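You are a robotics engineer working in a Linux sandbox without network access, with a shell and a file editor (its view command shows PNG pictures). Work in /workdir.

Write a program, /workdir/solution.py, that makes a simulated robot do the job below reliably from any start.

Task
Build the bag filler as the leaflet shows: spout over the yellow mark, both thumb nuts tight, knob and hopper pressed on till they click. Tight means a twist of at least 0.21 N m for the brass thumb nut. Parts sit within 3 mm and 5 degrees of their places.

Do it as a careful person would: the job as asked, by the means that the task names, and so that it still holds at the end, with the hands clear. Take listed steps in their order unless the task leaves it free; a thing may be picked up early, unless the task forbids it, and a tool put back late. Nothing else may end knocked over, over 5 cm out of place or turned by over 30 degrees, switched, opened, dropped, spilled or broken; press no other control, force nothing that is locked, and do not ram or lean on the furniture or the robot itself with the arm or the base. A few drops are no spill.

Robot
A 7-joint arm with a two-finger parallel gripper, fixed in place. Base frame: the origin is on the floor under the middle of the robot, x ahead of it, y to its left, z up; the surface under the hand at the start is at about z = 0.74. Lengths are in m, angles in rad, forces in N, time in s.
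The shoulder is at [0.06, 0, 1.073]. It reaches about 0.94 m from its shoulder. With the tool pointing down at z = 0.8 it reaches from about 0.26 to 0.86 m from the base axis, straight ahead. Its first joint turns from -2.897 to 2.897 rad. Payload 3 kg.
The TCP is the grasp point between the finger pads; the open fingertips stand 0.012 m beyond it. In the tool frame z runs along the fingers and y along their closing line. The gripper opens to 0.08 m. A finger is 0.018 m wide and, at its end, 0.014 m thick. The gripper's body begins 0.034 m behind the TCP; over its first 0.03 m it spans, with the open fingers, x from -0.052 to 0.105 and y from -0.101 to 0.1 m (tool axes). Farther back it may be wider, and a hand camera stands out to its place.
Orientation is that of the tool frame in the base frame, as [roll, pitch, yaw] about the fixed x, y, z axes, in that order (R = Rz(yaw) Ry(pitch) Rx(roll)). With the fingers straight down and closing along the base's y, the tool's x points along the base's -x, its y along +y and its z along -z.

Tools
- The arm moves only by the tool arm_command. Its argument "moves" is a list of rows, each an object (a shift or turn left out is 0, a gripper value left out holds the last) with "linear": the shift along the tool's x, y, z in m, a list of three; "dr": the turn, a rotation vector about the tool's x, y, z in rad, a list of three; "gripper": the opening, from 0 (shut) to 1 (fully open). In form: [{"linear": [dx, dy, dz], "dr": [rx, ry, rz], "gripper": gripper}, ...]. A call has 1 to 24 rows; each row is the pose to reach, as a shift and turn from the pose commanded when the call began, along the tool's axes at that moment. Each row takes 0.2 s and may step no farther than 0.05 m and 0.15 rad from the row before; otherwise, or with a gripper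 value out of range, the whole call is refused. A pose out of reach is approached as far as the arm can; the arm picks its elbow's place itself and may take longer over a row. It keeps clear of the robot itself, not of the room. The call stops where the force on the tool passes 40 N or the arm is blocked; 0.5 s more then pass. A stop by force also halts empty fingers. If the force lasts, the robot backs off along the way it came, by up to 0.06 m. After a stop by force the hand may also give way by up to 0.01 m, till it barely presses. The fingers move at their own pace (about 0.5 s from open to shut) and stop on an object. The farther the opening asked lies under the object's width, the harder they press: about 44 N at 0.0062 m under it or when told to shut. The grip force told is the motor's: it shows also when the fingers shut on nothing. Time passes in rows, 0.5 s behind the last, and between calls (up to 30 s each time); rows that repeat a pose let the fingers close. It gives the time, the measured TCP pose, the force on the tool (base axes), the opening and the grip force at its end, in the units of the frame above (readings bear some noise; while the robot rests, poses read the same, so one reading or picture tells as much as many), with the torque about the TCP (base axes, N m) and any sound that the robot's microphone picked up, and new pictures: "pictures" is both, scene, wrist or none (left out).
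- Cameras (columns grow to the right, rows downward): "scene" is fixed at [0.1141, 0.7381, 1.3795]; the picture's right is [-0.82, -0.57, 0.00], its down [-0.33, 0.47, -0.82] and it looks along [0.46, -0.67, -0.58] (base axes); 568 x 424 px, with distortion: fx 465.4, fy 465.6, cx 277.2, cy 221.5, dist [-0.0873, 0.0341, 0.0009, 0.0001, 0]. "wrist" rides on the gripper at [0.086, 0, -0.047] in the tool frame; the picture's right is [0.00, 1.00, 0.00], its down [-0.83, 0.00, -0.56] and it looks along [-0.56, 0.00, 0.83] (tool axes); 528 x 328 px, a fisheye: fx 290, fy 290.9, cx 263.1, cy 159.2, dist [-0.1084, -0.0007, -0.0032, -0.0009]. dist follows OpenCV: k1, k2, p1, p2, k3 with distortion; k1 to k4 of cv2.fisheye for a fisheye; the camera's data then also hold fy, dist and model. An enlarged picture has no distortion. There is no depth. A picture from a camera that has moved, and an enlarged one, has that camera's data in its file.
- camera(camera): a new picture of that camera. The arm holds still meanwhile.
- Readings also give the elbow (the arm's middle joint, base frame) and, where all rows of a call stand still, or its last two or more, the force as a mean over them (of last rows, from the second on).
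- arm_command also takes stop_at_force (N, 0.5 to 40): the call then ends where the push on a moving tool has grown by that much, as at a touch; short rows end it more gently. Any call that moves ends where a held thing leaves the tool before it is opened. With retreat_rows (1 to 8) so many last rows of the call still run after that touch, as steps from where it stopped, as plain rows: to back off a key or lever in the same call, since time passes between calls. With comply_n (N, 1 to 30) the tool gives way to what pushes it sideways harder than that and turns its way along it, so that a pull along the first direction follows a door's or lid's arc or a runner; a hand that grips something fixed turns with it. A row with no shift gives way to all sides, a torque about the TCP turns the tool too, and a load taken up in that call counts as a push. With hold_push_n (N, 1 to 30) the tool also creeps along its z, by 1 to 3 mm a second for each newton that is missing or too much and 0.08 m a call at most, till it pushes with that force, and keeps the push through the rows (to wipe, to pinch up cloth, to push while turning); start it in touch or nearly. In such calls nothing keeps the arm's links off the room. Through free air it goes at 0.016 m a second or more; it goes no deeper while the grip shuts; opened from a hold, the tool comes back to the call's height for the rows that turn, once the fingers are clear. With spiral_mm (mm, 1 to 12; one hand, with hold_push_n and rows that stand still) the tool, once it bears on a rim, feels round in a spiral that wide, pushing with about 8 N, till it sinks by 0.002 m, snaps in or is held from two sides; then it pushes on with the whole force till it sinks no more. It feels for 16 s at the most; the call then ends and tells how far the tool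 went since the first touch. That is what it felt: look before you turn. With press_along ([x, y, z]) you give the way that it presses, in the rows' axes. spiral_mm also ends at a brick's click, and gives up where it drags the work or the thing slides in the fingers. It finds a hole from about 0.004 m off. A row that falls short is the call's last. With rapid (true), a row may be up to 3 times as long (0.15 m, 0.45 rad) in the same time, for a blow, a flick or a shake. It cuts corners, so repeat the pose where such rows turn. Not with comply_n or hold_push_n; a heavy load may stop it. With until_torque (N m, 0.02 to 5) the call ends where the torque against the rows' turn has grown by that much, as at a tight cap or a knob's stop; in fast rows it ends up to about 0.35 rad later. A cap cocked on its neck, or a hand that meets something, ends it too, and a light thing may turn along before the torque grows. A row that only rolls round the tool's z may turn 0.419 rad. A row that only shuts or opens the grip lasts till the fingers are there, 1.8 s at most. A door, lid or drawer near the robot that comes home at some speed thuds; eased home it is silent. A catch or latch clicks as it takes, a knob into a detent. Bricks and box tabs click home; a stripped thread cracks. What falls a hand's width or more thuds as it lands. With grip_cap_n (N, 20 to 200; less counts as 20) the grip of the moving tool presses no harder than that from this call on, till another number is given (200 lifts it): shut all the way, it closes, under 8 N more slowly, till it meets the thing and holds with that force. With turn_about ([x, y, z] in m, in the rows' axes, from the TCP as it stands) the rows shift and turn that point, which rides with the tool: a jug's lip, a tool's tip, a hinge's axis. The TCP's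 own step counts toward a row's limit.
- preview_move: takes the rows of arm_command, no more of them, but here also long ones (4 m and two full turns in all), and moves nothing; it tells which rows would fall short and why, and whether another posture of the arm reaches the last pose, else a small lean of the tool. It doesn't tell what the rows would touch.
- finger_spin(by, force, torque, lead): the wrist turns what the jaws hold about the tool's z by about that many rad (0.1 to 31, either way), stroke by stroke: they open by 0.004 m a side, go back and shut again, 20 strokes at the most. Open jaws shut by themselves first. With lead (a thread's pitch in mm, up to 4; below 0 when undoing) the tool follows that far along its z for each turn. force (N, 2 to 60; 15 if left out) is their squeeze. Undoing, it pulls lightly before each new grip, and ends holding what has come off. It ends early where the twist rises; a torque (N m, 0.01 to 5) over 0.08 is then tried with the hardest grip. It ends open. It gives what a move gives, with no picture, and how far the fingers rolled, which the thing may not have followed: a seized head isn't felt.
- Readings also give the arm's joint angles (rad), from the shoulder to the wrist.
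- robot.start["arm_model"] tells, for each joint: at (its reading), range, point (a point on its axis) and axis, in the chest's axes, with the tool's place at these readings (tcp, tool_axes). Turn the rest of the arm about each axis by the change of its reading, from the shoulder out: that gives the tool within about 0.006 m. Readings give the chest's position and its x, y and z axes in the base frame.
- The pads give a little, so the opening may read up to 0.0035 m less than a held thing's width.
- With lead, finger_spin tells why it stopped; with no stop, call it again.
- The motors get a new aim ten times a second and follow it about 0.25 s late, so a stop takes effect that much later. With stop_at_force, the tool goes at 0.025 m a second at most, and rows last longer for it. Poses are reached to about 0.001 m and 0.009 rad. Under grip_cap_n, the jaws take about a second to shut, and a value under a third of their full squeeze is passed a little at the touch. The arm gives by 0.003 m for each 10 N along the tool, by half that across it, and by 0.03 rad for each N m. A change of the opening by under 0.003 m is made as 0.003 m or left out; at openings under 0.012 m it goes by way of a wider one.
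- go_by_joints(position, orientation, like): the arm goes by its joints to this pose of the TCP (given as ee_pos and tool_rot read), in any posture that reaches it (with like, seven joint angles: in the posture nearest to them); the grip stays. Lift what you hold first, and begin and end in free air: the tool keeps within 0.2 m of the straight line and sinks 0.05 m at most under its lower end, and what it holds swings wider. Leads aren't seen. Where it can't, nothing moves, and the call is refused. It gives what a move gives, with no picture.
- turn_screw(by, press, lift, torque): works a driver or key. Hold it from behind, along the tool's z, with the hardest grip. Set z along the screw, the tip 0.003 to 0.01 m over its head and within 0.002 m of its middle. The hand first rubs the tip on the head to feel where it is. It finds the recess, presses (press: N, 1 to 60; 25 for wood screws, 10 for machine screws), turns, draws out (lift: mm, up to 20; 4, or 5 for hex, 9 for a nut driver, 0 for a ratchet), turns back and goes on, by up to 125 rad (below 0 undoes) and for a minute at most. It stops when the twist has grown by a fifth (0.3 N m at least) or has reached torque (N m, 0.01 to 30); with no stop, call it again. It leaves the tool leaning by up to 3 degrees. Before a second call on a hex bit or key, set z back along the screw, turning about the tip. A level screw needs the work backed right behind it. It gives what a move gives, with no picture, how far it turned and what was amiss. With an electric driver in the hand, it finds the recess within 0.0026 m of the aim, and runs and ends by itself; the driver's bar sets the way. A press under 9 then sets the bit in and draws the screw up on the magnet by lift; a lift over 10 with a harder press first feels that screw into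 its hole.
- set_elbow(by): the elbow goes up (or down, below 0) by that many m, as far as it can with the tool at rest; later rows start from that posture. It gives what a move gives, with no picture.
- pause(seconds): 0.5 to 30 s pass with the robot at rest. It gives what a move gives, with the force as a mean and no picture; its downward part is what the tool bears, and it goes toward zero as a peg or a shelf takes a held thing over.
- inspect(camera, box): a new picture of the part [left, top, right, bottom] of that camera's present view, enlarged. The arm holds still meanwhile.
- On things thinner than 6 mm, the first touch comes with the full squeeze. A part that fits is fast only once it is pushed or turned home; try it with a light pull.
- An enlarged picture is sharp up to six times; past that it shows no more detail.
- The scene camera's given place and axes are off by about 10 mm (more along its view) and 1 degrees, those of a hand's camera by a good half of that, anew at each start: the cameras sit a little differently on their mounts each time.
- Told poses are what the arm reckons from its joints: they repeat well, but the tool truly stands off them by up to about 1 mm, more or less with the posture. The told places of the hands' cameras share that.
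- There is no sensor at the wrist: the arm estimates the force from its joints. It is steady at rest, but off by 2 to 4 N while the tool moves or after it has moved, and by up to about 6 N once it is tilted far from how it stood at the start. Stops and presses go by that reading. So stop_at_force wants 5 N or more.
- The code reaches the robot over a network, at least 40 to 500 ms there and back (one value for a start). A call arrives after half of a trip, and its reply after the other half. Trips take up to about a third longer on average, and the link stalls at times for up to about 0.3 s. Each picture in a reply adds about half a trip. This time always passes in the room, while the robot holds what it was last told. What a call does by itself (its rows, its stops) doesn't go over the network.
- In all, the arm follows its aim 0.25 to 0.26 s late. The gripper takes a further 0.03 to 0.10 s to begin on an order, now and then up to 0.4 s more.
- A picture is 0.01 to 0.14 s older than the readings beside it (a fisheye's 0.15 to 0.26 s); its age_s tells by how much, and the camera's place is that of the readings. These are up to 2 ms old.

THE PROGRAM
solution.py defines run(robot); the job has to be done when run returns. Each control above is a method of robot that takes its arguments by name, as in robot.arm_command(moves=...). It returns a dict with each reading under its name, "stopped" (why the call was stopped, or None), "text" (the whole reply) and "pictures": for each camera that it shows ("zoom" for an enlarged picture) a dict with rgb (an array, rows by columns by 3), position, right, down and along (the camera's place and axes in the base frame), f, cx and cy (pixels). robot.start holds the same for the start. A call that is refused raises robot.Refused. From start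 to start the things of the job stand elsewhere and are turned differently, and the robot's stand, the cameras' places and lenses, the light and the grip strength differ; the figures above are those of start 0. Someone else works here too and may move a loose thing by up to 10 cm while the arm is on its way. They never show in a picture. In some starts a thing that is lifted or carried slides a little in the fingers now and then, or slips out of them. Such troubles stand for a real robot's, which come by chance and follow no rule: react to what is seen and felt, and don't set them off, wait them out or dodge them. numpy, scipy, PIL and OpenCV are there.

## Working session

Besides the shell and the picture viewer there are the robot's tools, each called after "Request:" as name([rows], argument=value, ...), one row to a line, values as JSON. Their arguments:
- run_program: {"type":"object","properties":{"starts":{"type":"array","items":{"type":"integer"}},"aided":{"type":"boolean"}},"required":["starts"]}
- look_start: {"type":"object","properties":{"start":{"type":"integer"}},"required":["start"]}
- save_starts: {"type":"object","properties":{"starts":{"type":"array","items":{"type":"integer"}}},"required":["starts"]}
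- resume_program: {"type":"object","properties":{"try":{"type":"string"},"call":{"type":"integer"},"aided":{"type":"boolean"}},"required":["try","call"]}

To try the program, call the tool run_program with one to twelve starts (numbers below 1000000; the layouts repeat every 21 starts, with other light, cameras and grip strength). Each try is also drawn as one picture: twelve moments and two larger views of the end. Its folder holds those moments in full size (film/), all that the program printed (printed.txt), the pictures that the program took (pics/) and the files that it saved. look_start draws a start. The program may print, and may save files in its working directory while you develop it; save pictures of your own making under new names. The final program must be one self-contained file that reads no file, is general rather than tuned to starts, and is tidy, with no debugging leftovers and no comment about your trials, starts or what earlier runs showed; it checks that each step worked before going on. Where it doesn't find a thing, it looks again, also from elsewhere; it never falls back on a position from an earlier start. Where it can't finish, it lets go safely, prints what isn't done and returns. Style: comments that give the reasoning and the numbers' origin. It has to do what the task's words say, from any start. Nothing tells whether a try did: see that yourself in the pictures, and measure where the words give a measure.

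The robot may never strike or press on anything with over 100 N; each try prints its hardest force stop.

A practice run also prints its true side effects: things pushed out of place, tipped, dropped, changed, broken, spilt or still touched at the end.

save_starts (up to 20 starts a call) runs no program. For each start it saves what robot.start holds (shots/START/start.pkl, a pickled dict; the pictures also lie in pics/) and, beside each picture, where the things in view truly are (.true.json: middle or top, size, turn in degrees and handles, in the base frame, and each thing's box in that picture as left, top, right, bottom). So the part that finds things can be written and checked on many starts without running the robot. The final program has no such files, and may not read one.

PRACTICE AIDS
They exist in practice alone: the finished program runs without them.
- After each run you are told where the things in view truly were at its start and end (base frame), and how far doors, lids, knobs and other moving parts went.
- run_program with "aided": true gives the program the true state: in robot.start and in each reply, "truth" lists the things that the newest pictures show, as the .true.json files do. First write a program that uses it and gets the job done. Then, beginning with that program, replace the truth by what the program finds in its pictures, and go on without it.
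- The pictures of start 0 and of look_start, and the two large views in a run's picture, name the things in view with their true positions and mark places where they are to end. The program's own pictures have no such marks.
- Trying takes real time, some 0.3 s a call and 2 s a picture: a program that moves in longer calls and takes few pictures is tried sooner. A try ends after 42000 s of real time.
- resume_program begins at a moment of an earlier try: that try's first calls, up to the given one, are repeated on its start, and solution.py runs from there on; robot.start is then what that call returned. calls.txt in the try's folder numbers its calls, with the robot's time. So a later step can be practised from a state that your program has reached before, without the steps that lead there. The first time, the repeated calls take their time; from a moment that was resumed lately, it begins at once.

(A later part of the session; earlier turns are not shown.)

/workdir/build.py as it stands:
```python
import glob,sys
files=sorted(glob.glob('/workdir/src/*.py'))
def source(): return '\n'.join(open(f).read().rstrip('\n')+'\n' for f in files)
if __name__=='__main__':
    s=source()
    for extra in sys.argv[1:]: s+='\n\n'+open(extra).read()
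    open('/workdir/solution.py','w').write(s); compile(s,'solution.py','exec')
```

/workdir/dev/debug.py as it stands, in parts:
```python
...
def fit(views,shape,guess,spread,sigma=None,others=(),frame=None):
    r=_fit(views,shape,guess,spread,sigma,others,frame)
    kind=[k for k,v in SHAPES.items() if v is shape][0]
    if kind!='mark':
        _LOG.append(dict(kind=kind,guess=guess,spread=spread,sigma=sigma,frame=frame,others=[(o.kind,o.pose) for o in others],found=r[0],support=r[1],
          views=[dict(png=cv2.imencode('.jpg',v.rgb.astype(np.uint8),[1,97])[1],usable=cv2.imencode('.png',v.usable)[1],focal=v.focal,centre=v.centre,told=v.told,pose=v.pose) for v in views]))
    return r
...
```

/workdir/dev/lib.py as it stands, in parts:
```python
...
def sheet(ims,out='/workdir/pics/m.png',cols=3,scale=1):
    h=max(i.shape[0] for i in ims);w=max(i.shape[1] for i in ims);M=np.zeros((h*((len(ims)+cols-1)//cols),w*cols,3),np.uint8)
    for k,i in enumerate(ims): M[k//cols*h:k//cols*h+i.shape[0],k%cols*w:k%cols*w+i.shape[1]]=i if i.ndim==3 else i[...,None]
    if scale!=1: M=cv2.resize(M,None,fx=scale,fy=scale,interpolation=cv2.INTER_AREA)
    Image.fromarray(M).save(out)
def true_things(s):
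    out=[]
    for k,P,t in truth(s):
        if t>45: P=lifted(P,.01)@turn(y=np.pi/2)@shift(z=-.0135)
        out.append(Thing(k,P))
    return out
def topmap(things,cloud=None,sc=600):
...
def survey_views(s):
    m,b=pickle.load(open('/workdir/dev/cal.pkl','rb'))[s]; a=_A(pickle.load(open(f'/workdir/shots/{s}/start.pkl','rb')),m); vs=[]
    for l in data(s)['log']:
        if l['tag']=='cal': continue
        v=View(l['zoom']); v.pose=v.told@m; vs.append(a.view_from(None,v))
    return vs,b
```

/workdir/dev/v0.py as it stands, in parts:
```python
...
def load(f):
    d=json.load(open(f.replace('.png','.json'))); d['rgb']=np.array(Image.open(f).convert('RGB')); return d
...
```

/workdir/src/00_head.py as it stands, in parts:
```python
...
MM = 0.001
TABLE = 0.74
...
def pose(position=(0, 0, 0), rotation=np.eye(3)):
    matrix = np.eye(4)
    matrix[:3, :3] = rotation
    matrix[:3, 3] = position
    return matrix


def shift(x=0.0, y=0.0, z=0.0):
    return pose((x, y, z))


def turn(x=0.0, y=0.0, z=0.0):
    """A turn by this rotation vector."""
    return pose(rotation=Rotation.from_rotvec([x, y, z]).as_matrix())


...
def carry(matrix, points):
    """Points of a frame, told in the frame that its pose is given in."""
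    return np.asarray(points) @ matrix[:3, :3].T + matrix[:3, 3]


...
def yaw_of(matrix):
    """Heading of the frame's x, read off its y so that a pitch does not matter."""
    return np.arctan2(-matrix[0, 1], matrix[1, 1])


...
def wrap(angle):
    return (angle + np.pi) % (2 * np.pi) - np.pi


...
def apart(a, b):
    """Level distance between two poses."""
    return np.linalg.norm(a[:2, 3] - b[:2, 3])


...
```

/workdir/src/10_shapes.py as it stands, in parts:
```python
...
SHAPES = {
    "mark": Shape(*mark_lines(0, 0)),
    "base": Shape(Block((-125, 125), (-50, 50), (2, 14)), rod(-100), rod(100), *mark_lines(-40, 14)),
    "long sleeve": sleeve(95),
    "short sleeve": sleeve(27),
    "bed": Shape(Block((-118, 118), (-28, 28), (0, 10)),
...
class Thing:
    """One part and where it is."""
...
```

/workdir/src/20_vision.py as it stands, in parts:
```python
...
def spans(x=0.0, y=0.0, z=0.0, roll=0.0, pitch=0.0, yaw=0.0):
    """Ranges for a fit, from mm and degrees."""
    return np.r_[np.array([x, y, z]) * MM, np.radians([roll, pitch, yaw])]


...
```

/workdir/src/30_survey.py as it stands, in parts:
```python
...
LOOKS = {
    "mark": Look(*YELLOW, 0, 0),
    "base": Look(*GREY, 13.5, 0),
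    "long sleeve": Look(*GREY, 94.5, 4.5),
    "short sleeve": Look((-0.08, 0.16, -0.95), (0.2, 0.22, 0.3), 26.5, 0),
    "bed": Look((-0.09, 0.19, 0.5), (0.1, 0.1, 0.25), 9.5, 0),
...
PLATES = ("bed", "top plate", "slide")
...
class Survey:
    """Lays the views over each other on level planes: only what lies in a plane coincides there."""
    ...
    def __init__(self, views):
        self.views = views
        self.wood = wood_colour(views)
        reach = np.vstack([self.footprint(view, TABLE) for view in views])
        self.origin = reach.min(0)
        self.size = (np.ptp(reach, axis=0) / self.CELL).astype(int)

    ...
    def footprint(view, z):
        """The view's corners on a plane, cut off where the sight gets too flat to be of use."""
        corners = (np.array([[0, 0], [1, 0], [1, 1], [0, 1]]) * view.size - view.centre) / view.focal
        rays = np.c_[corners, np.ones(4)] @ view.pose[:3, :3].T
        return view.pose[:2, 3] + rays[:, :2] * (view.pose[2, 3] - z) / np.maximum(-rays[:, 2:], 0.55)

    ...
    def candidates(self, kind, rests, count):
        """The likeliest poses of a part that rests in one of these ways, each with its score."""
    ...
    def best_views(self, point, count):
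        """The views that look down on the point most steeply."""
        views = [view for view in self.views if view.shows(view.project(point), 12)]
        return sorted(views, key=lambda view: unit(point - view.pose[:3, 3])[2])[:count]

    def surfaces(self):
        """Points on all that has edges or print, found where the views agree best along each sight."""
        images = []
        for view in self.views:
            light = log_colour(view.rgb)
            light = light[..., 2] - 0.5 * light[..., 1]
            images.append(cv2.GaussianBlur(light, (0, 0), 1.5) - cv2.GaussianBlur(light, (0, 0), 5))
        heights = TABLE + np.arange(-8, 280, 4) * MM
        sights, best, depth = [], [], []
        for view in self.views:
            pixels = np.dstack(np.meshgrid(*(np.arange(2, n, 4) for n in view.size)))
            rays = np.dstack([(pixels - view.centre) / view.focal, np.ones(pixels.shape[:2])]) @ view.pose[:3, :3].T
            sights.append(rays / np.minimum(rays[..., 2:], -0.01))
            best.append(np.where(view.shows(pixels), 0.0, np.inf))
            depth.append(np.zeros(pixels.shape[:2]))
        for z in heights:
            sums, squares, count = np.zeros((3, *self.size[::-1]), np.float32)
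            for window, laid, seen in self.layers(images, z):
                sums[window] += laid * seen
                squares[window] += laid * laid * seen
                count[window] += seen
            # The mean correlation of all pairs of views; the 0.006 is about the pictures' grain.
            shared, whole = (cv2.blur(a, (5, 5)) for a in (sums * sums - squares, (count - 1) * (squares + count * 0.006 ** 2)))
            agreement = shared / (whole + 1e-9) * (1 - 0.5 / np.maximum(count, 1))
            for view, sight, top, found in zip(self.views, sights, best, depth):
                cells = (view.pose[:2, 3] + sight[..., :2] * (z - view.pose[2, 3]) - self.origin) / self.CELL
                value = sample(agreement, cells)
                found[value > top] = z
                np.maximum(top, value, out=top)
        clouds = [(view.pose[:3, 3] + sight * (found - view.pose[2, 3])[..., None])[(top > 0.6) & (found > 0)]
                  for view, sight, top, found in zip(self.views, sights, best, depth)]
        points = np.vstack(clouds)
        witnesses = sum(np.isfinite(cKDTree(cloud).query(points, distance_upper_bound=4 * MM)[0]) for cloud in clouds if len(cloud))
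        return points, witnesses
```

View /workdir/pics/m.png

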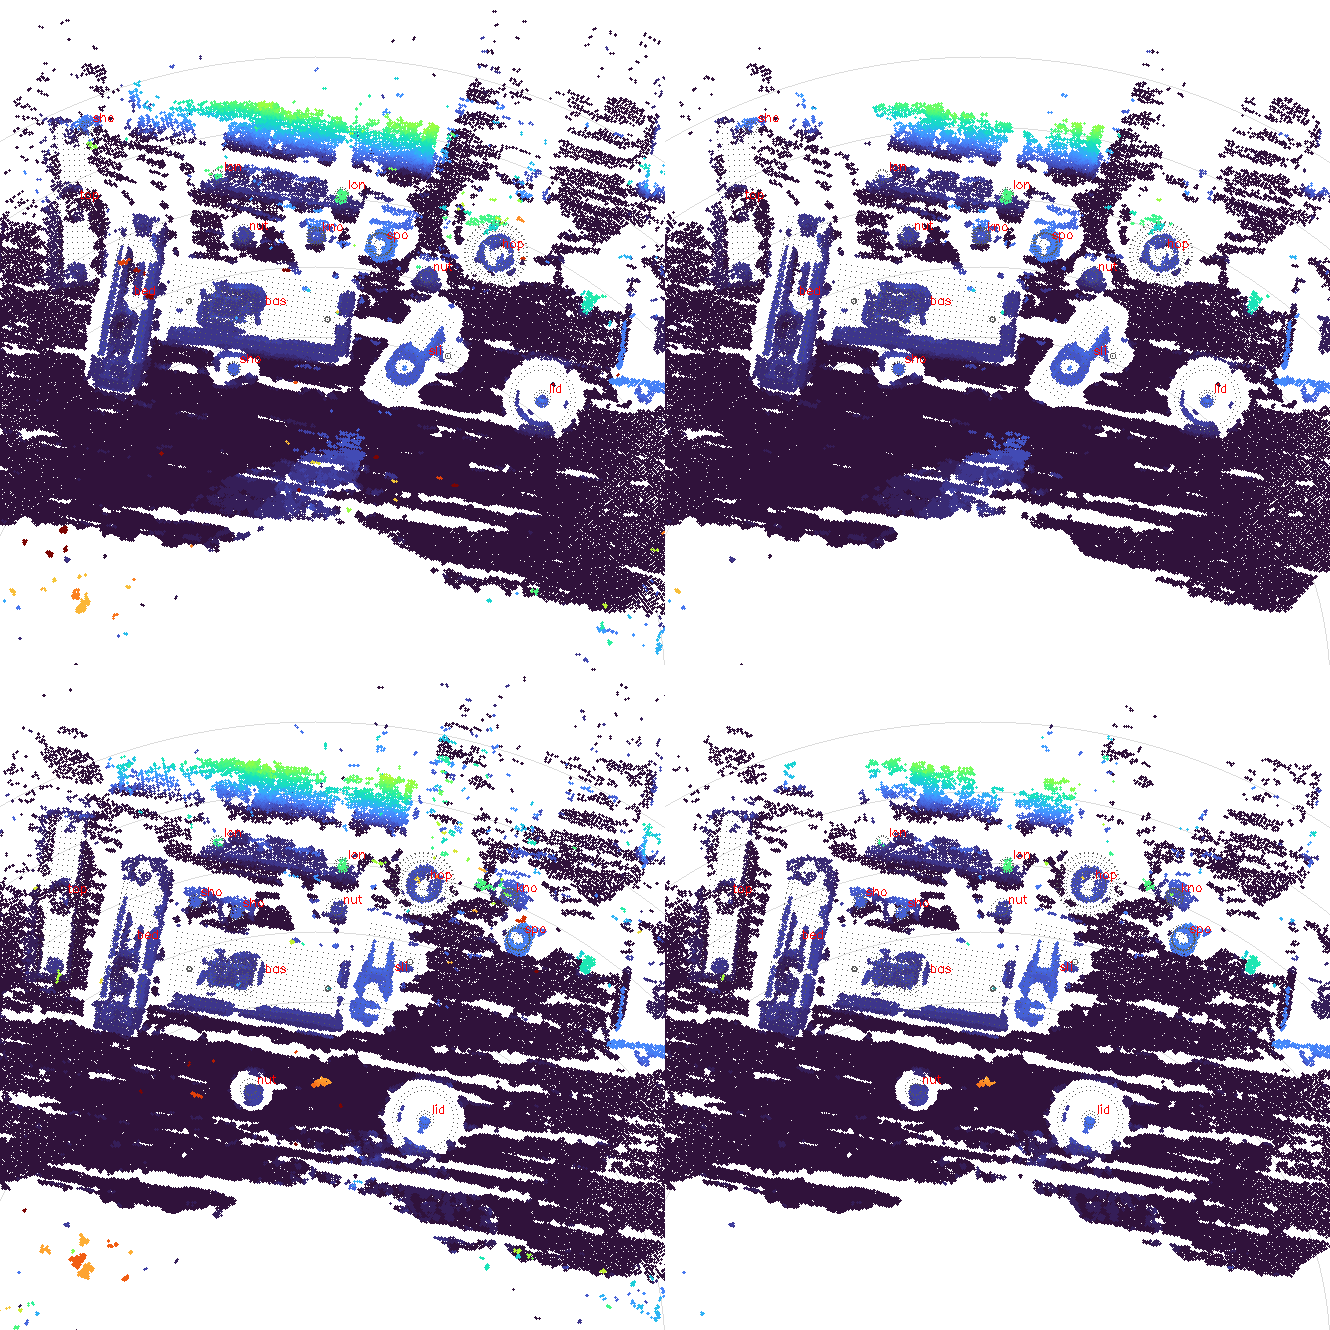

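```bash
cd /workdir && python3 - <<'E'
p='src/30_survey.py'; s=open(p).read()
s=s.replace('''            for view, sight, top, found in zip(self.views, sights, best, depth):
                cells''','''            # Wood grain along the camera's way agrees at any height, so the table gets a head start.
            agreement += 0.25 * (abs(z - TABLE) < 5 * MM) * (agreement > 0.4)
            for view, sight, top, found in zip(self.views, sights, best, depth):
                cells''')
s=s.replace("heights = TABLE + np.arange(-8, 280, 4) * MM","heights = TABLE + np.arange(-4, 280, 4) * MM")
s=s.replace("        return points, witnesses\n","        return points[witnesses >= 3]\n")
s=s.replace('''        reach = np.vstack([self.footprint(view, TABLE) for view in views])
''','''        reach = np.vstack([self.footprint(view, TABLE) for view in views]).clip([-0.2, -1.05], 1.1)
''')
s+='''

def clutter_of(points, things):
    """The points above the table that are on none of the known things, one per 5 mm cube."""
    points = points[points[:, 2] > TABLE + 6 * MM]
    points = points[np.unique(np.rint(points / (5 * MM)), axis=0, return_index=True)[1]]
    known = cKDTree(np.vstack([thing.points() for thing in things]))
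    points = points[known.query(points)[0] > 15 * MM]
    return points[cKDTree(points).query(points, 6)[0][:, -1] < 10 * MM]


def rests(kind, lying):
    """The ways that a part can rest: on the table, or on a plate or board about 10 mm thick."""
    if not lying:
        return [shift(z=TABLE + height) for height in ((0,) if kind in PLATES else (0, 10 * MM))]
    return [shift(z=TABLE + 10 * MM) @ turn(y=np.pi / 2) @ shift(*-SHAPES[kind].middle)]


def identify(survey, kind, count, known, lying=False):
    """The best candidates, each fitted to the edges in its own views: (thing, score), best first."""
    shape = SHAPES[kind]
    found = []
    for place, score in survey.candidates(kind, rests(kind, lying), count + 3):
        tries = []
        for guess in (place, place @ turn(z=np.pi)) if kind == "bed" else (place,):
            middle = carry(guess, shape.middle)
            views = survey.best_views(carry(guess, shape.middle * [1, 1, 2]), 4)
            turns = 6 if kind in PLATES else 15 if lying else 0
            others = [thing for thing in known if apart(thing.pose, guess) < 0.25]
            tries.append(fit(views, shape, guess, spans(6, 6, 7, yaw=turns), others=others, frame=shift(*middle)))
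        place, support = max(tries, key=lambda pair: pair[1])
        found.append((Thing(kind, place), score, support))
    return found
'''
open(p,'w').write(s)
E
cd dev; cat > t_surv.py <<'E'
from lib import *
ims=[]
for s in map(int,sys.argv[1:]):
    vs,b=survey_views(s); t0=time.time(); S=Survey(vs); P=S.surfaces(); T=true_things(s); C=clutter_of(P,T); print(s,len(C),round(time.time()-t0,1))
    ims+=[topmap(T,C,520)]
sheet(ims,cols=3)
E
cat > t_id.py <<'E'
from lib import *
out={}
for s in map(int,sys.argv[1:]):
    vs,b=survey_views(s); S=Survey(vs); T=true_things(s); t0=time.time()
    for kind in list(LOOKS)[2:]+['lying']:
        lying=kind=='lying'; k='short sleeve' if lying else kind
        tr=[t for t in T if t.kind==k and (t.pose[2,2]<.9)==lying]
        for th,sc,su in identify(S,k,max(len(tr),1),[Thing('base',b)],lying):
            d=min([(np.linalg.norm(t.middle()-th.middle()),t) for t in tr],key=lambda x:x[0],default=(1,None))
            ok=d[0]<.015
            out.setdefault(kind,[]).append((s,ok,sc,su,np.round((th.middle()-d[1].middle())*1e3,1).tolist()+[round(np.degrees(wrap(yaw_of(th.pose)-yaw_of(d[1].pose))))] if ok else np.round(th.middle(),3).tolist()))
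        if sum(x[1] for x in out[kind] if x[0]==s)<len(tr): print('missed',s,kind)
    print(s,round(time.time()-t0),end=';')
pickle.dump(out,open(f'id_{sys.argv[1]}.pkl','wb'))
E
cat > t_id2.py <<'E'
from lib import *
out={}
for f in glob.glob('id_*.pkl'):
    for k,v in pickle.load(open(f,'rb')).items(): out.setdefault(k,[]).extend(v)
r=lambda x:(x[0],round(x[2],2),round(x[3],2))
for k,v in out.items():
    t=sorted([x for x in v if x[1]],key=lambda x:x[2]+x[3]); f=sorted([x for x in v if not x[1]],key=lambda x:-x[2]-x[3])
    print(k,len(t),'true',[r(x) for x in t[:3]],'med',np.round(np.median([x[2:4] for x in t],0),2),'false',[r(x) for x in f[:3]],'err',np.abs([x[4] for x in t]).max(0))
E
export OMP_NUM_THREADS=1; python3 t_surv.py 0 4 8 13 15 18; (python3 t_id.py 0 3 4 5 8 10 & python3 t_id.py 12 13 14 15 17 18; wait); echo; python3 t_id2.py
```

```text
0 1309 5.4
4 963 5.0
8 1208 4.8
13 779 4.2
15 744 4.1
18 1349 4.7
0 33;3 32;4 27;missed 5 lying
5 30;8 24;missed 10 lying
10 26;12 36;13 31;14 30;15 28;17 27;18 26;
long sleeve 27 true [(12, 0.4, 0.0), (18, 0.42, 0.75), (18, 0.51, 0.74)] med [0.64 0.79] false [(4, 0.78, 0.45), (3, 0.75, 0.48), (4, 0.76, 0.44)] err [  3.    2.6   3.1 141. ]
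short sleeve 22 true [(0, 0.52, 0.74), (5, 0.6, 0.71), (12, 0.52, 0.83)] med [0.65 0.89] false [(17, 0.79, 0.53), (4, 0.55, 0.5), (13, 0.55, 0.42)] err [  1.5   2.4   2.8 176. ]
bed 32 true [(17, 0.47, 0.53), (17, 0.45, 0.55), (18, 0.5, 0.52)] med [0.51 0.61] false [(15, 0.49, 0.56), (10, 0.5, 0.55), (3, 0.49, 0.54)] err [14.1  9.   1.8  1. ]
spout 13 true [(13, 0.45, 0.66), (13, 0.72, 0.68), (15, 0.79, 0.81)] med [0.82 0.86] false [(14, 0.41, 0.57), (8, 0.37, 0.55), (14, 0.43, 0.49)] err [  1.3   1.5   1.3 171. ]
slide 40 true [(5, 0.41, 0.24), (8, 0.41, 0.28), (3, 0.39, 0.35)] med [0.46 0.5 ] false [(12, 0.41, 0.6), (18, 0.39, 0.41), (10, 0.37, 0.41)] err [14.3 11.4  7.2  8. ]
top plate 36 true [(8, 0.5, 0.53), (8, 0.51, 0.59), (15, 0.54, 0.56)] med [0.59 0.94] false [(0, 0.56, 0.6), (17, 0.58, 0.56), (3, 0.55, 0.56)] err [ 14.    9.5   2.2 180. ]
nut 26 true [(13, 0.43, 0.93), (18, 0.6, 0.85), (14, 0.69, 0.94)] med [0.84 0.93] false [(0, 0.43, 0.93), (5, 0.44, 0.88), (8, 0.43, 0.71)] err [  1.5   1.7   2.7 156. ]
knob 13 true [(13, 0.49, 0.94), (14, 0.71, 0.95), (17, 0.82, 0.9)] med [0.84 0.92] false [(17, 0.46, 0.93), (14, 0.44, 0.93), (13, 0.44, 0.87)] err [  1.7   1.3   1.5 180. ]
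hopper 41 true [(4, 0.35, 0.65), (13, 0.33, 0.69), (8, 0.34, 0.71)] med [0.48 0.84] false [(12, 0.36, 0.68), (14, 0.37, 0.66), (15, 0.37, 0.61)] err [  7.9   6.    5.6 178. ]
lid 39 true [(5, 0.37, 0.25), (4, 0.32, 0.33), (15, 0.37, 0.33)] med [0.41 0.93] false [(10, 0.4, 0.34), (3, 0.4, 0.31), (3, 0.41, 0.28)] err [  6.7   6.4   9.3 173. ]
numpy/_core/fromnumeric.py:3860: RuntimeWarning: Mean of empty slice.
  return _methods._mean(a, axis=axis, dtype=dtype,
numpy/_core/_methods.py:144: RuntimeWarning: invalid value encountered in scalar divide
  ret = ret.dtype.type(ret / rcount)
Traceback (most recent call last):
  File "/workdir/dev/t_id2.py", line 8, in <module>
    print(k,len(t),'true',[r(x) for x in t[:3]],'med',np.round(np.median([x[2:4] for x in t],0),2),'false',[r(x) for x in f[:3]],'err',np.abs([x[4] for x in t]).max(0))
                                                                                                                                       ~~~~~~~~~~~~~~~~~~~~~~~~~~~~~^^^
ValueError: zero-size array to reduction operation maximum which has no identity
```

View /workdir/pics/m.png

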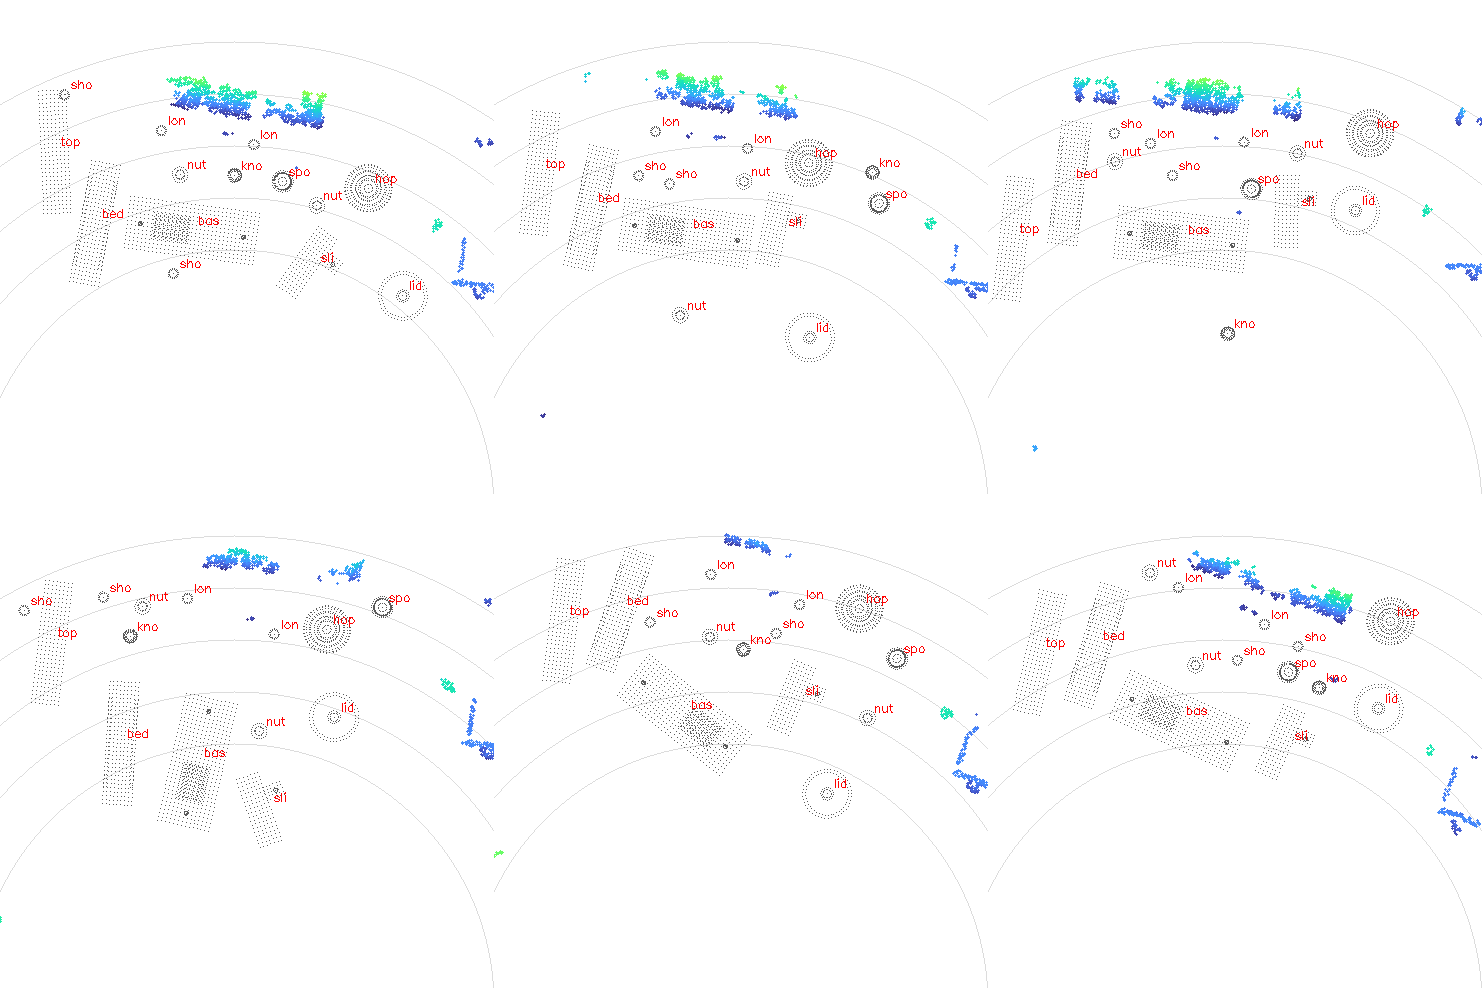

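```bash
cd /workdir; ls -la . src dev; wc -l src/*.py; cat src/00_head.py src/10_shapes.py
```

```text
.:
total 100
drwxr-xr-x  8 agent agent  4096 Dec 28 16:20 .
drwxr-xr-x 22 root  root   4096 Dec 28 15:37 ..
-rw-r--r--  1 agent agent  1061 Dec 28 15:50 ana.py
-rw-r--r--  1 agent agent   320 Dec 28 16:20 build.py
drwxr-xr-x  2 agent agent  4096 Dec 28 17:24 dev
-rw-r--r--  1 agent agent   523 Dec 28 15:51 mont.py
drwxr-xr-x  2 agent agent  4096 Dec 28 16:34 pics
drwxr-xr-x 21 agent agent  4096 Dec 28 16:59 runs
drwxr-xr-x 22 agent agent  4096 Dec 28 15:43 shots
-rw-r--r--  1 agent agent 52629 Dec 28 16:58 solution.py
drwxr-xr-x  2 agent agent  4096 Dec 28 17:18 src
drwxr-xr-x  3 agent agent  4096 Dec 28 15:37 start0

dev:
total 168
drwxr-xr-x 2 agent agent  4096 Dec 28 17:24 .
drwxr-xr-x 8 agent agent  4096 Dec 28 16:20 ..
-rw-r--r-- 1 agent agent  4010 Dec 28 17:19 cal.pkl
-rw-r--r-- 1 agent agent  2272 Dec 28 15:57 cal0.py
-rw-r--r-- 1 agent agent  1939 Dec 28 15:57 cal1.py
-rw-r--r-- 1 agent agent   903 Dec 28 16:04 cal2.py
-rw-r--r-- 1 agent agent   775 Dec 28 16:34 closeups.pkl
-rw-r--r-- 1 agent agent   909 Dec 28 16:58 debug.py
-rw-r--r-- 1 agent agent 16393 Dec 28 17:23 id_0.pkl
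-rw-r--r-- 1 agent agent 16546 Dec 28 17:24 id_12.pkl
-rw-r--r-- 1 agent agent  4455 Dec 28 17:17 lib.py
-rw-r--r-- 1 agent agent   224 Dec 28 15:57 m0.npy
-rw-r--r-- 1 agent agent  1960 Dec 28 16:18 meas.py
-rw-r--r-- 1 agent agent   860 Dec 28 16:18 meas2.py
-rw-r--r-- 1 agent agent   553 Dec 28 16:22 t3.py
-rw-r--r-- 1 agent agent   727 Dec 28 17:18 t_cal.py
-rw-r--r-- 1 agent agent  1479 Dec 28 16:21 t_cal2.py
-rw-r--r-- 1 agent agent   962 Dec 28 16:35 t_cal3.py
-rw-r--r-- 1 agent agent   748 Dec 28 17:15 t_cal4.py
-rw-r--r-- 1 agent agent  1229 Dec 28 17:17 t_col.py
-rw-r--r-- 1 agent agent  1166 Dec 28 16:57 t_dbg.py
-rw-r--r-- 1 agent agent   512 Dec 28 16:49 t_hand.py
-rw-r--r-- 1 agent agent   912 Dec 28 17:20 t_id.py
-rw-r--r-- 1 agent agent   499 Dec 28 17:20 t_id2.py
-rw-r--r-- 1 agent agent  1385 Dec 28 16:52 t_plan.py
-rw-r--r-- 1 agent agent  1092 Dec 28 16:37 t_post.py
-rw-r--r-- 1 agent agent   556 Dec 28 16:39 t_prof.py
-rw-r--r-- 1 agent agent   667 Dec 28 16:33 t_reach.py
-rw-r--r-- 1 agent agent  1028 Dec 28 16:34 t_shapes.py
-rw-r--r-- 1 agent agent   251 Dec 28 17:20 t_surv.py
-rw-r--r-- 1 agent agent  2783 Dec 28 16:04 v0.py
-rw-r--r-- 1 agent agent   981 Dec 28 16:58 x_aided.py
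-rw-r--r-- 1 agent agent   772 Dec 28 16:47 x_hand.py

src:
total 80
drwxr-xr-x 2 agent agent  4096 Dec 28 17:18 .
drwxr-xr-x 8 agent agent  4096 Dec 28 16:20 ..
-rw-r--r-- 1 agent agent  3267 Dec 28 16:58 00_head.py
-rw-r--r-- 1 agent agent  8234 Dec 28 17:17 10_shapes.py
-rw-r--r-- 1 agent agent 11603 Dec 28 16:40 20_vision.py
-rw-r--r-- 1 agent agent 11708 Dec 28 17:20 30_survey.py
-rw-r--r-- 1 agent agent  8042 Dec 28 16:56 40_arm.py
-rw-r--r-- 1 agent agent  5817 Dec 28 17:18 50_plan.py
-rw-r--r-- 1 agent agent 14059 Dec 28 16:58 60_job.py
  107 src/00_head.py
  178 src/10_shapes.py
  235 src/20_vision.py
  207 src/30_survey.py
  174 src/40_arm.py
  117 src/50_plan.py
  257 src/60_job.py
 1275 total
"""Builds the bag filler in the order of its leaflet.

The hand camera is first calibrated on the frame of the yellow mark. A survey from above gives
the rough places of the parts and a height map of all that the hand has to keep clear of. Each
part is then measured from near by, picked, measured again in the fingers, set on with a force
guard, and looked at in its place before the next one is fetched.

Frames: poses are 4x4 matrices. A part's origin is the middle of its underside, z up. The base's
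x runs through its rods, with the mark on the -x side; the leaflet looks at it from -y.
Lengths are in m unless a name or comment says mm.
"""
import itertools
from collections import namedtuple

import cv2
import numpy as np
from scipy import ndimage
from scipy.optimize import least_squares
from scipy.spatial import cKDTree
from scipy.spatial.transform import Rotation

MM = 0.001
TABLE = 0.74


# ---------------------------------------------------------------------------------------------
# Poses
# ---------------------------------------------------------------------------------------------

def pose(position=(0, 0, 0), rotation=np.eye(3)):
    matrix = np.eye(4)
    matrix[:3, :3] = rotation
    matrix[:3, 3] = position
    return matrix


def shift(x=0.0, y=0.0, z=0.0):
    return pose((x, y, z))


def turn(x=0.0, y=0.0, z=0.0):
    """A turn by this rotation vector."""
    return pose(rotation=Rotation.from_rotvec([x, y, z]).as_matrix())


def nudge(six):
    """Shift and rotation vector as a pose; also takes a stack of them."""
    six = np.asarray(six, float)
    matrix = np.zeros(six.shape[:-1] + (4, 4))
    matrix[..., :3, :3] = Rotation.from_rotvec(six[..., 3:]).as_matrix()
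    matrix[..., :3, 3] = six[..., :3]
    matrix[..., 3, 3] = 1
    return matrix


def as_six(matrix):
    return np.r_[matrix[:3, 3], Rotation.from_matrix(matrix[:3, :3]).as_rotvec()]


inv = np.linalg.inv


def carry(matrix, points):
    """Points of a frame, told in the frame that its pose is given in."""
    return np.asarray(points) @ matrix[:3, :3].T + matrix[:3, 3]


def lifted(matrix, height):
    return shift(z=height) @ matrix


def level(x, y, z, yaw=0.0):
    return shift(x, y, z) @ turn(z=yaw)


def yaw_of(matrix):
    """Heading of the frame's x, read off its y so that a pitch does not matter."""
    return np.arctan2(-matrix[0, 1], matrix[1, 1])


def pitch_of(tool):
    return np.arctan2(tool[2, 0], -tool[2, 2])


def wrap(angle):
    return (angle + np.pi) % (2 * np.pi) - np.pi


def unit(vectors):
    return vectors / (np.linalg.norm(vectors, axis=-1, keepdims=True) + 1e-12)


def apart(a, b):
    """Level distance between two poses."""
    return np.linalg.norm(a[:2, 3] - b[:2, 3])


def hand_pose(position, yaw, pitch=0.0):
    """Fingers down, the camera behind them as seen along yaw; pitch > 0 lifts the camera."""
    return level(*position, yaw) @ turn(y=pitch) @ turn(y=np.pi)


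def line(start, end, step=0.045):
    """Poses on the straight way, at most a step and 0.14 rad apart (rows may be 0.05 m, 0.15 rad)."""
    six = as_six(inv(start) @ end)
    count = int(max(np.linalg.norm(six[:3]) / step, np.linalg.norm(six[3:]) / 0.14)) + 1
    return list(start @ nudge(six * np.arange(1, count + 1)[:, None] / count))

# ---------------------------------------------------------------------------------------------
# Shapes. All sizes are in mm, measured on enlarged pictures of the parts.
# Each piece tells its edges (points and directions) as seen from an eye, its inside and its surface.
# ---------------------------------------------------------------------------------------------

def circle(radius, z, centre):
    angles = np.linspace(0, 2 * np.pi, int(np.clip(radius / MM * 3, 32, 90)), endpoint=False)
    c, s = np.cos(angles), np.sin(angles)
    return np.c_[radius * c, radius * s, z + 0 * c] + centre, np.c_[-s, c, 0 * c]


def segment(a, b):
    count = int(np.clip(np.linalg.norm(b - a) / (3 * MM), 2, 40))
    share = (np.arange(count)[:, None] + 0.5) / count
    return a + share * (b - a), np.tile(unit(b - a), (count, 1))


class Turned:
    """A body of revolution: its outline as (radius, height), and the circles that show as edges."""

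    def __init__(self, outline, circles, at=(0, 0), rounded=False):
        self.outline = np.array(outline, float).reshape(-1, 2) * MM
        self.centre = np.array([*at, 0.0]) * MM
        self.rounded = rounded
        self.circles = [circle(r * MM, z * MM, self.centre) for r, z in circles]

    def edges(self, eye):
        found = list(self.circles)
        eye = eye - self.centre
        towards = np.arctan2(eye[1], eye[0])
        last = None
        for a, b in zip(self.outline[:-1], self.outline[1:]):
            # The silhouette lies where the surface normal is square to the line of sight.
            outward, upward = unit(np.array([b[1] - a[1], a[0] - b[0]]))
            cosine = (outward * a[0] + upward * (a[1] - eye[2])) / (outward * np.hypot(*eye[:2]) + 1e-9)
            if abs(cosine) < 1 and b[1] - a[1] > MM:
                for angle in towards + np.array([-1, 1]) * np.arccos(cosine):
                    ends = [np.array([r * np.cos(angle), r * np.sin(angle), z]) + self.centre for r, z in (a, b)]
                    found.append(segment(*ends))
            if self.rounded and last is not None:
                # Between two bands it runs along their common circle.
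                points, directions = circle(*a, self.centre)
                facing = directions[:, 1] * np.cos(towards) - directions[:, 0] * np.sin(towards)
                between = (facing - last) * (facing - cosine) < 0
                found.append((points[between], directions[between]))
            last = cosine
        return found

    def holds(self, points, margin):
        points = points - self.centre
        radii, heights = self.outline.T
        z = points[..., 2]
        return ((np.hypot(points[..., 0], points[..., 1]) < np.interp(z, heights, radii) + margin)
                & (z > heights[0] - margin) & (z < heights[-1] + margin))

    def cloud(self):
        if not len(self.outline):
            return np.zeros((0, 3))
        radii, heights = self.outline.T
        rings = [(np.interp(z, heights, radii), z) for z in np.r_[heights, np.arange(heights[0], heights[-1], 0.012)]]
        rings += [(r, heights[-1]) for r in np.arange(0, radii[-1], 0.008)]
        return np.vstack([circle(r, z, self.centre)[0][::2] for r, z in rings])


class Block:
    """A box, or with no height a printed rectangle. Only its level edges are sharp enough to use."""

    def __init__(self, x, y, z, underside=True):
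        self.low, self.high = np.array([x, y, z], float).T * MM
        self.lines = []
        for height in {self.high[2], self.low[2] if underside else self.high[2]}:
            corners = np.array([[x[i] * MM, y[j] * MM, height] for i, j in ((0, 0), (1, 0), (1, 1), (0, 1))])
            self.lines += [segment(corners[k - 1], corners[k]) for k in range(4)]

    def edges(self, eye):
        return self.lines

    def holds(self, points, margin):
        return np.all((points > self.low - margin) & (points < self.high + margin), axis=-1)

    def cloud(self):
        axes = [np.linspace(a, b, int((b - a) / 0.008) + 2) for a, b in zip(self.low, self.high)]
        return np.stack(np.meshgrid(*axes), -1).reshape(-1, 3)


def hole(radius, z, x=0):
    return Turned([], [(radius, z)], (x, 0))


class Shape:
    def __init__(self, *pieces):
        self.pieces = pieces
        clouds = [piece.cloud() for piece in pieces]
        self.solids = [(piece, cloud.min(0), cloud.max(0)) for piece, cloud in zip(pieces, clouds) if len(cloud)]
        self.cloud = np.vstack(clouds)   # for the clearance checks
        self.low, self.high = self.cloud.min(0), self.cloud.max(0)
        self.height = self.high[2]
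        self.middle = (self.low + self.high) / 2
        self.corners = np.array(list(itertools.product(*zip(self.low, self.high))))

    def holds(self, points, margin=0.0):
        return np.any([piece.holds(points, margin) for piece, _, _ in self.solids], axis=0)

    def hides(self, points, eye):
        """Which points lie behind the shape; the margin lets grazing lines of sight pass."""
        hidden = np.zeros(len(points), bool)
        rays = unit(eye - points) + 1e-12
        for piece, low, high in self.solids:
            bounds = (np.array([low, high])[:, None] - points) / rays
            enter, leave = np.maximum(bounds.min(0).max(1), 0.7 * MM), bounds.max(0).min(1)
            near = (enter < leave) & ~hidden
            steps = enter[near, None] + (leave - enter)[near, None] * np.linspace(0, 1, 24) ** 1.5
            hidden[near] = piece.holds(points[near, None] + rays[near, None] * steps[..., None], -0.25 * MM).any(1)
        return hidden

    def edges(self, eye):
        points, directions = map(np.vstack, zip(*(e for piece in self.pieces for e in piece.edges(eye))))
        seen = ~self.hides(points, eye)
        return points[seen], directions[seen]


ROD_X = 100 * MM
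MARK_X = -40 * MM          # the mark and the spout's hole
PIN = (25.5 * MM, -43 * MM)
BASE_TOP = 14 * MM
ROD_TOP = 174 * MM
MARK_ON_BASE = shift(MARK_X, 0, BASE_TOP)
THREAD_PITCH = 1.25        # mm, M8


def mark_lines(x, z):
    """The two sides of the mark's black line, and the mark's own edge."""
    return [Block((x - a, x + a), (-b, b), (z, z)) for a, b in ((30.5, 20.5), (31.6, 21.6), (35, 25))]


def rod(x):
    return Turned([(4, 14), (4, 171.5), (3, 174)], [(3, 174)], (x, 0))


def sleeve(height):
    return Shape(Turned([(10, 0), (10, height)], [(10, 0), (9.9, height), (4.55, height)]))


SHAPES = {
    "mark": Shape(*mark_lines(0, 0)),
    "base": Shape(Block((-125, 125), (-50, 50), (2, 14)), rod(-100), rod(100), *mark_lines(-40, 14)),
    "long sleeve": sleeve(95),
    "short sleeve": sleeve(27),
    "bed": Shape(Block((-118, 118), (-28, 28), (0, 10)),
                 Block((-84, 84), (23, 28), (9, 16), False), Block((-84, 84), (-28, -23), (9, 16), False),
                 hole(4.75, 10, -100), hole(4.75, 10, 100), hole(21.2, 10, -40)),
    "spout": Shape(Turned([(15, 0), (17, 35.5), (20.5, 39.5)], [(15, 0), (20.4, 39.5), (16.4, 39.5)])),
    "slide": Shape(Block((-69, 69), (-22, 22), (0, 26)), Block((12.5, 38.5), (-56, -21), (10, 20), False),
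                   hole(16, 26, -20), Turned([(4, 20), (4, 32)], [(3.3, 32)], (25.5, -43))),
    "top plate": Shape(Block((-118, 118), (-26, 26), (0, 10)),
                       hole(4.75, 10, -100), hole(4.75, 10, 100), hole(19, 8.3)),
    "nut": Shape(Turned([(9, 0), (9, 3.9), (15, 4), (15, 16)], [(9, 0), (15, 4), (14.9, 16), (4.3, 16)])),
    "knob": Shape(Turned([(9, 0), (9, 7), (12.3, 15), (13.4, 21), (12.4, 26.5), (7.5, 30.5), (0, 31.7)],
                         [(9, 0)], rounded=True)),
    "hopper": Shape(Turned([(18.7, 0), (18.7, 7.9), (24, 8), (24, 23), (45.5, 50), (45, 78)],
                           [(18.7, 0), (24, 8), (45, 78), (42, 78)])),
    "lid": Shape(Turned([(41, 0), (41, 5.9), (47, 6), (47, 9.9), (8, 10), (8, 19.9), (12, 20), (12, 32)],
                        [(46.6, 6), (46.6, 10), (11.6, 20), (11.3, 31.7)])),
}


class Thing:
    """One part and where it is."""

    def __init__(self, kind, place):
        self.kind, self.shape, self.pose = kind, SHAPES[kind], place

    def points(self):
        return carry(self.pose, self.shape.cloud)

    def middle(self):
        return carry(self.pose, self.shape.middle)
```

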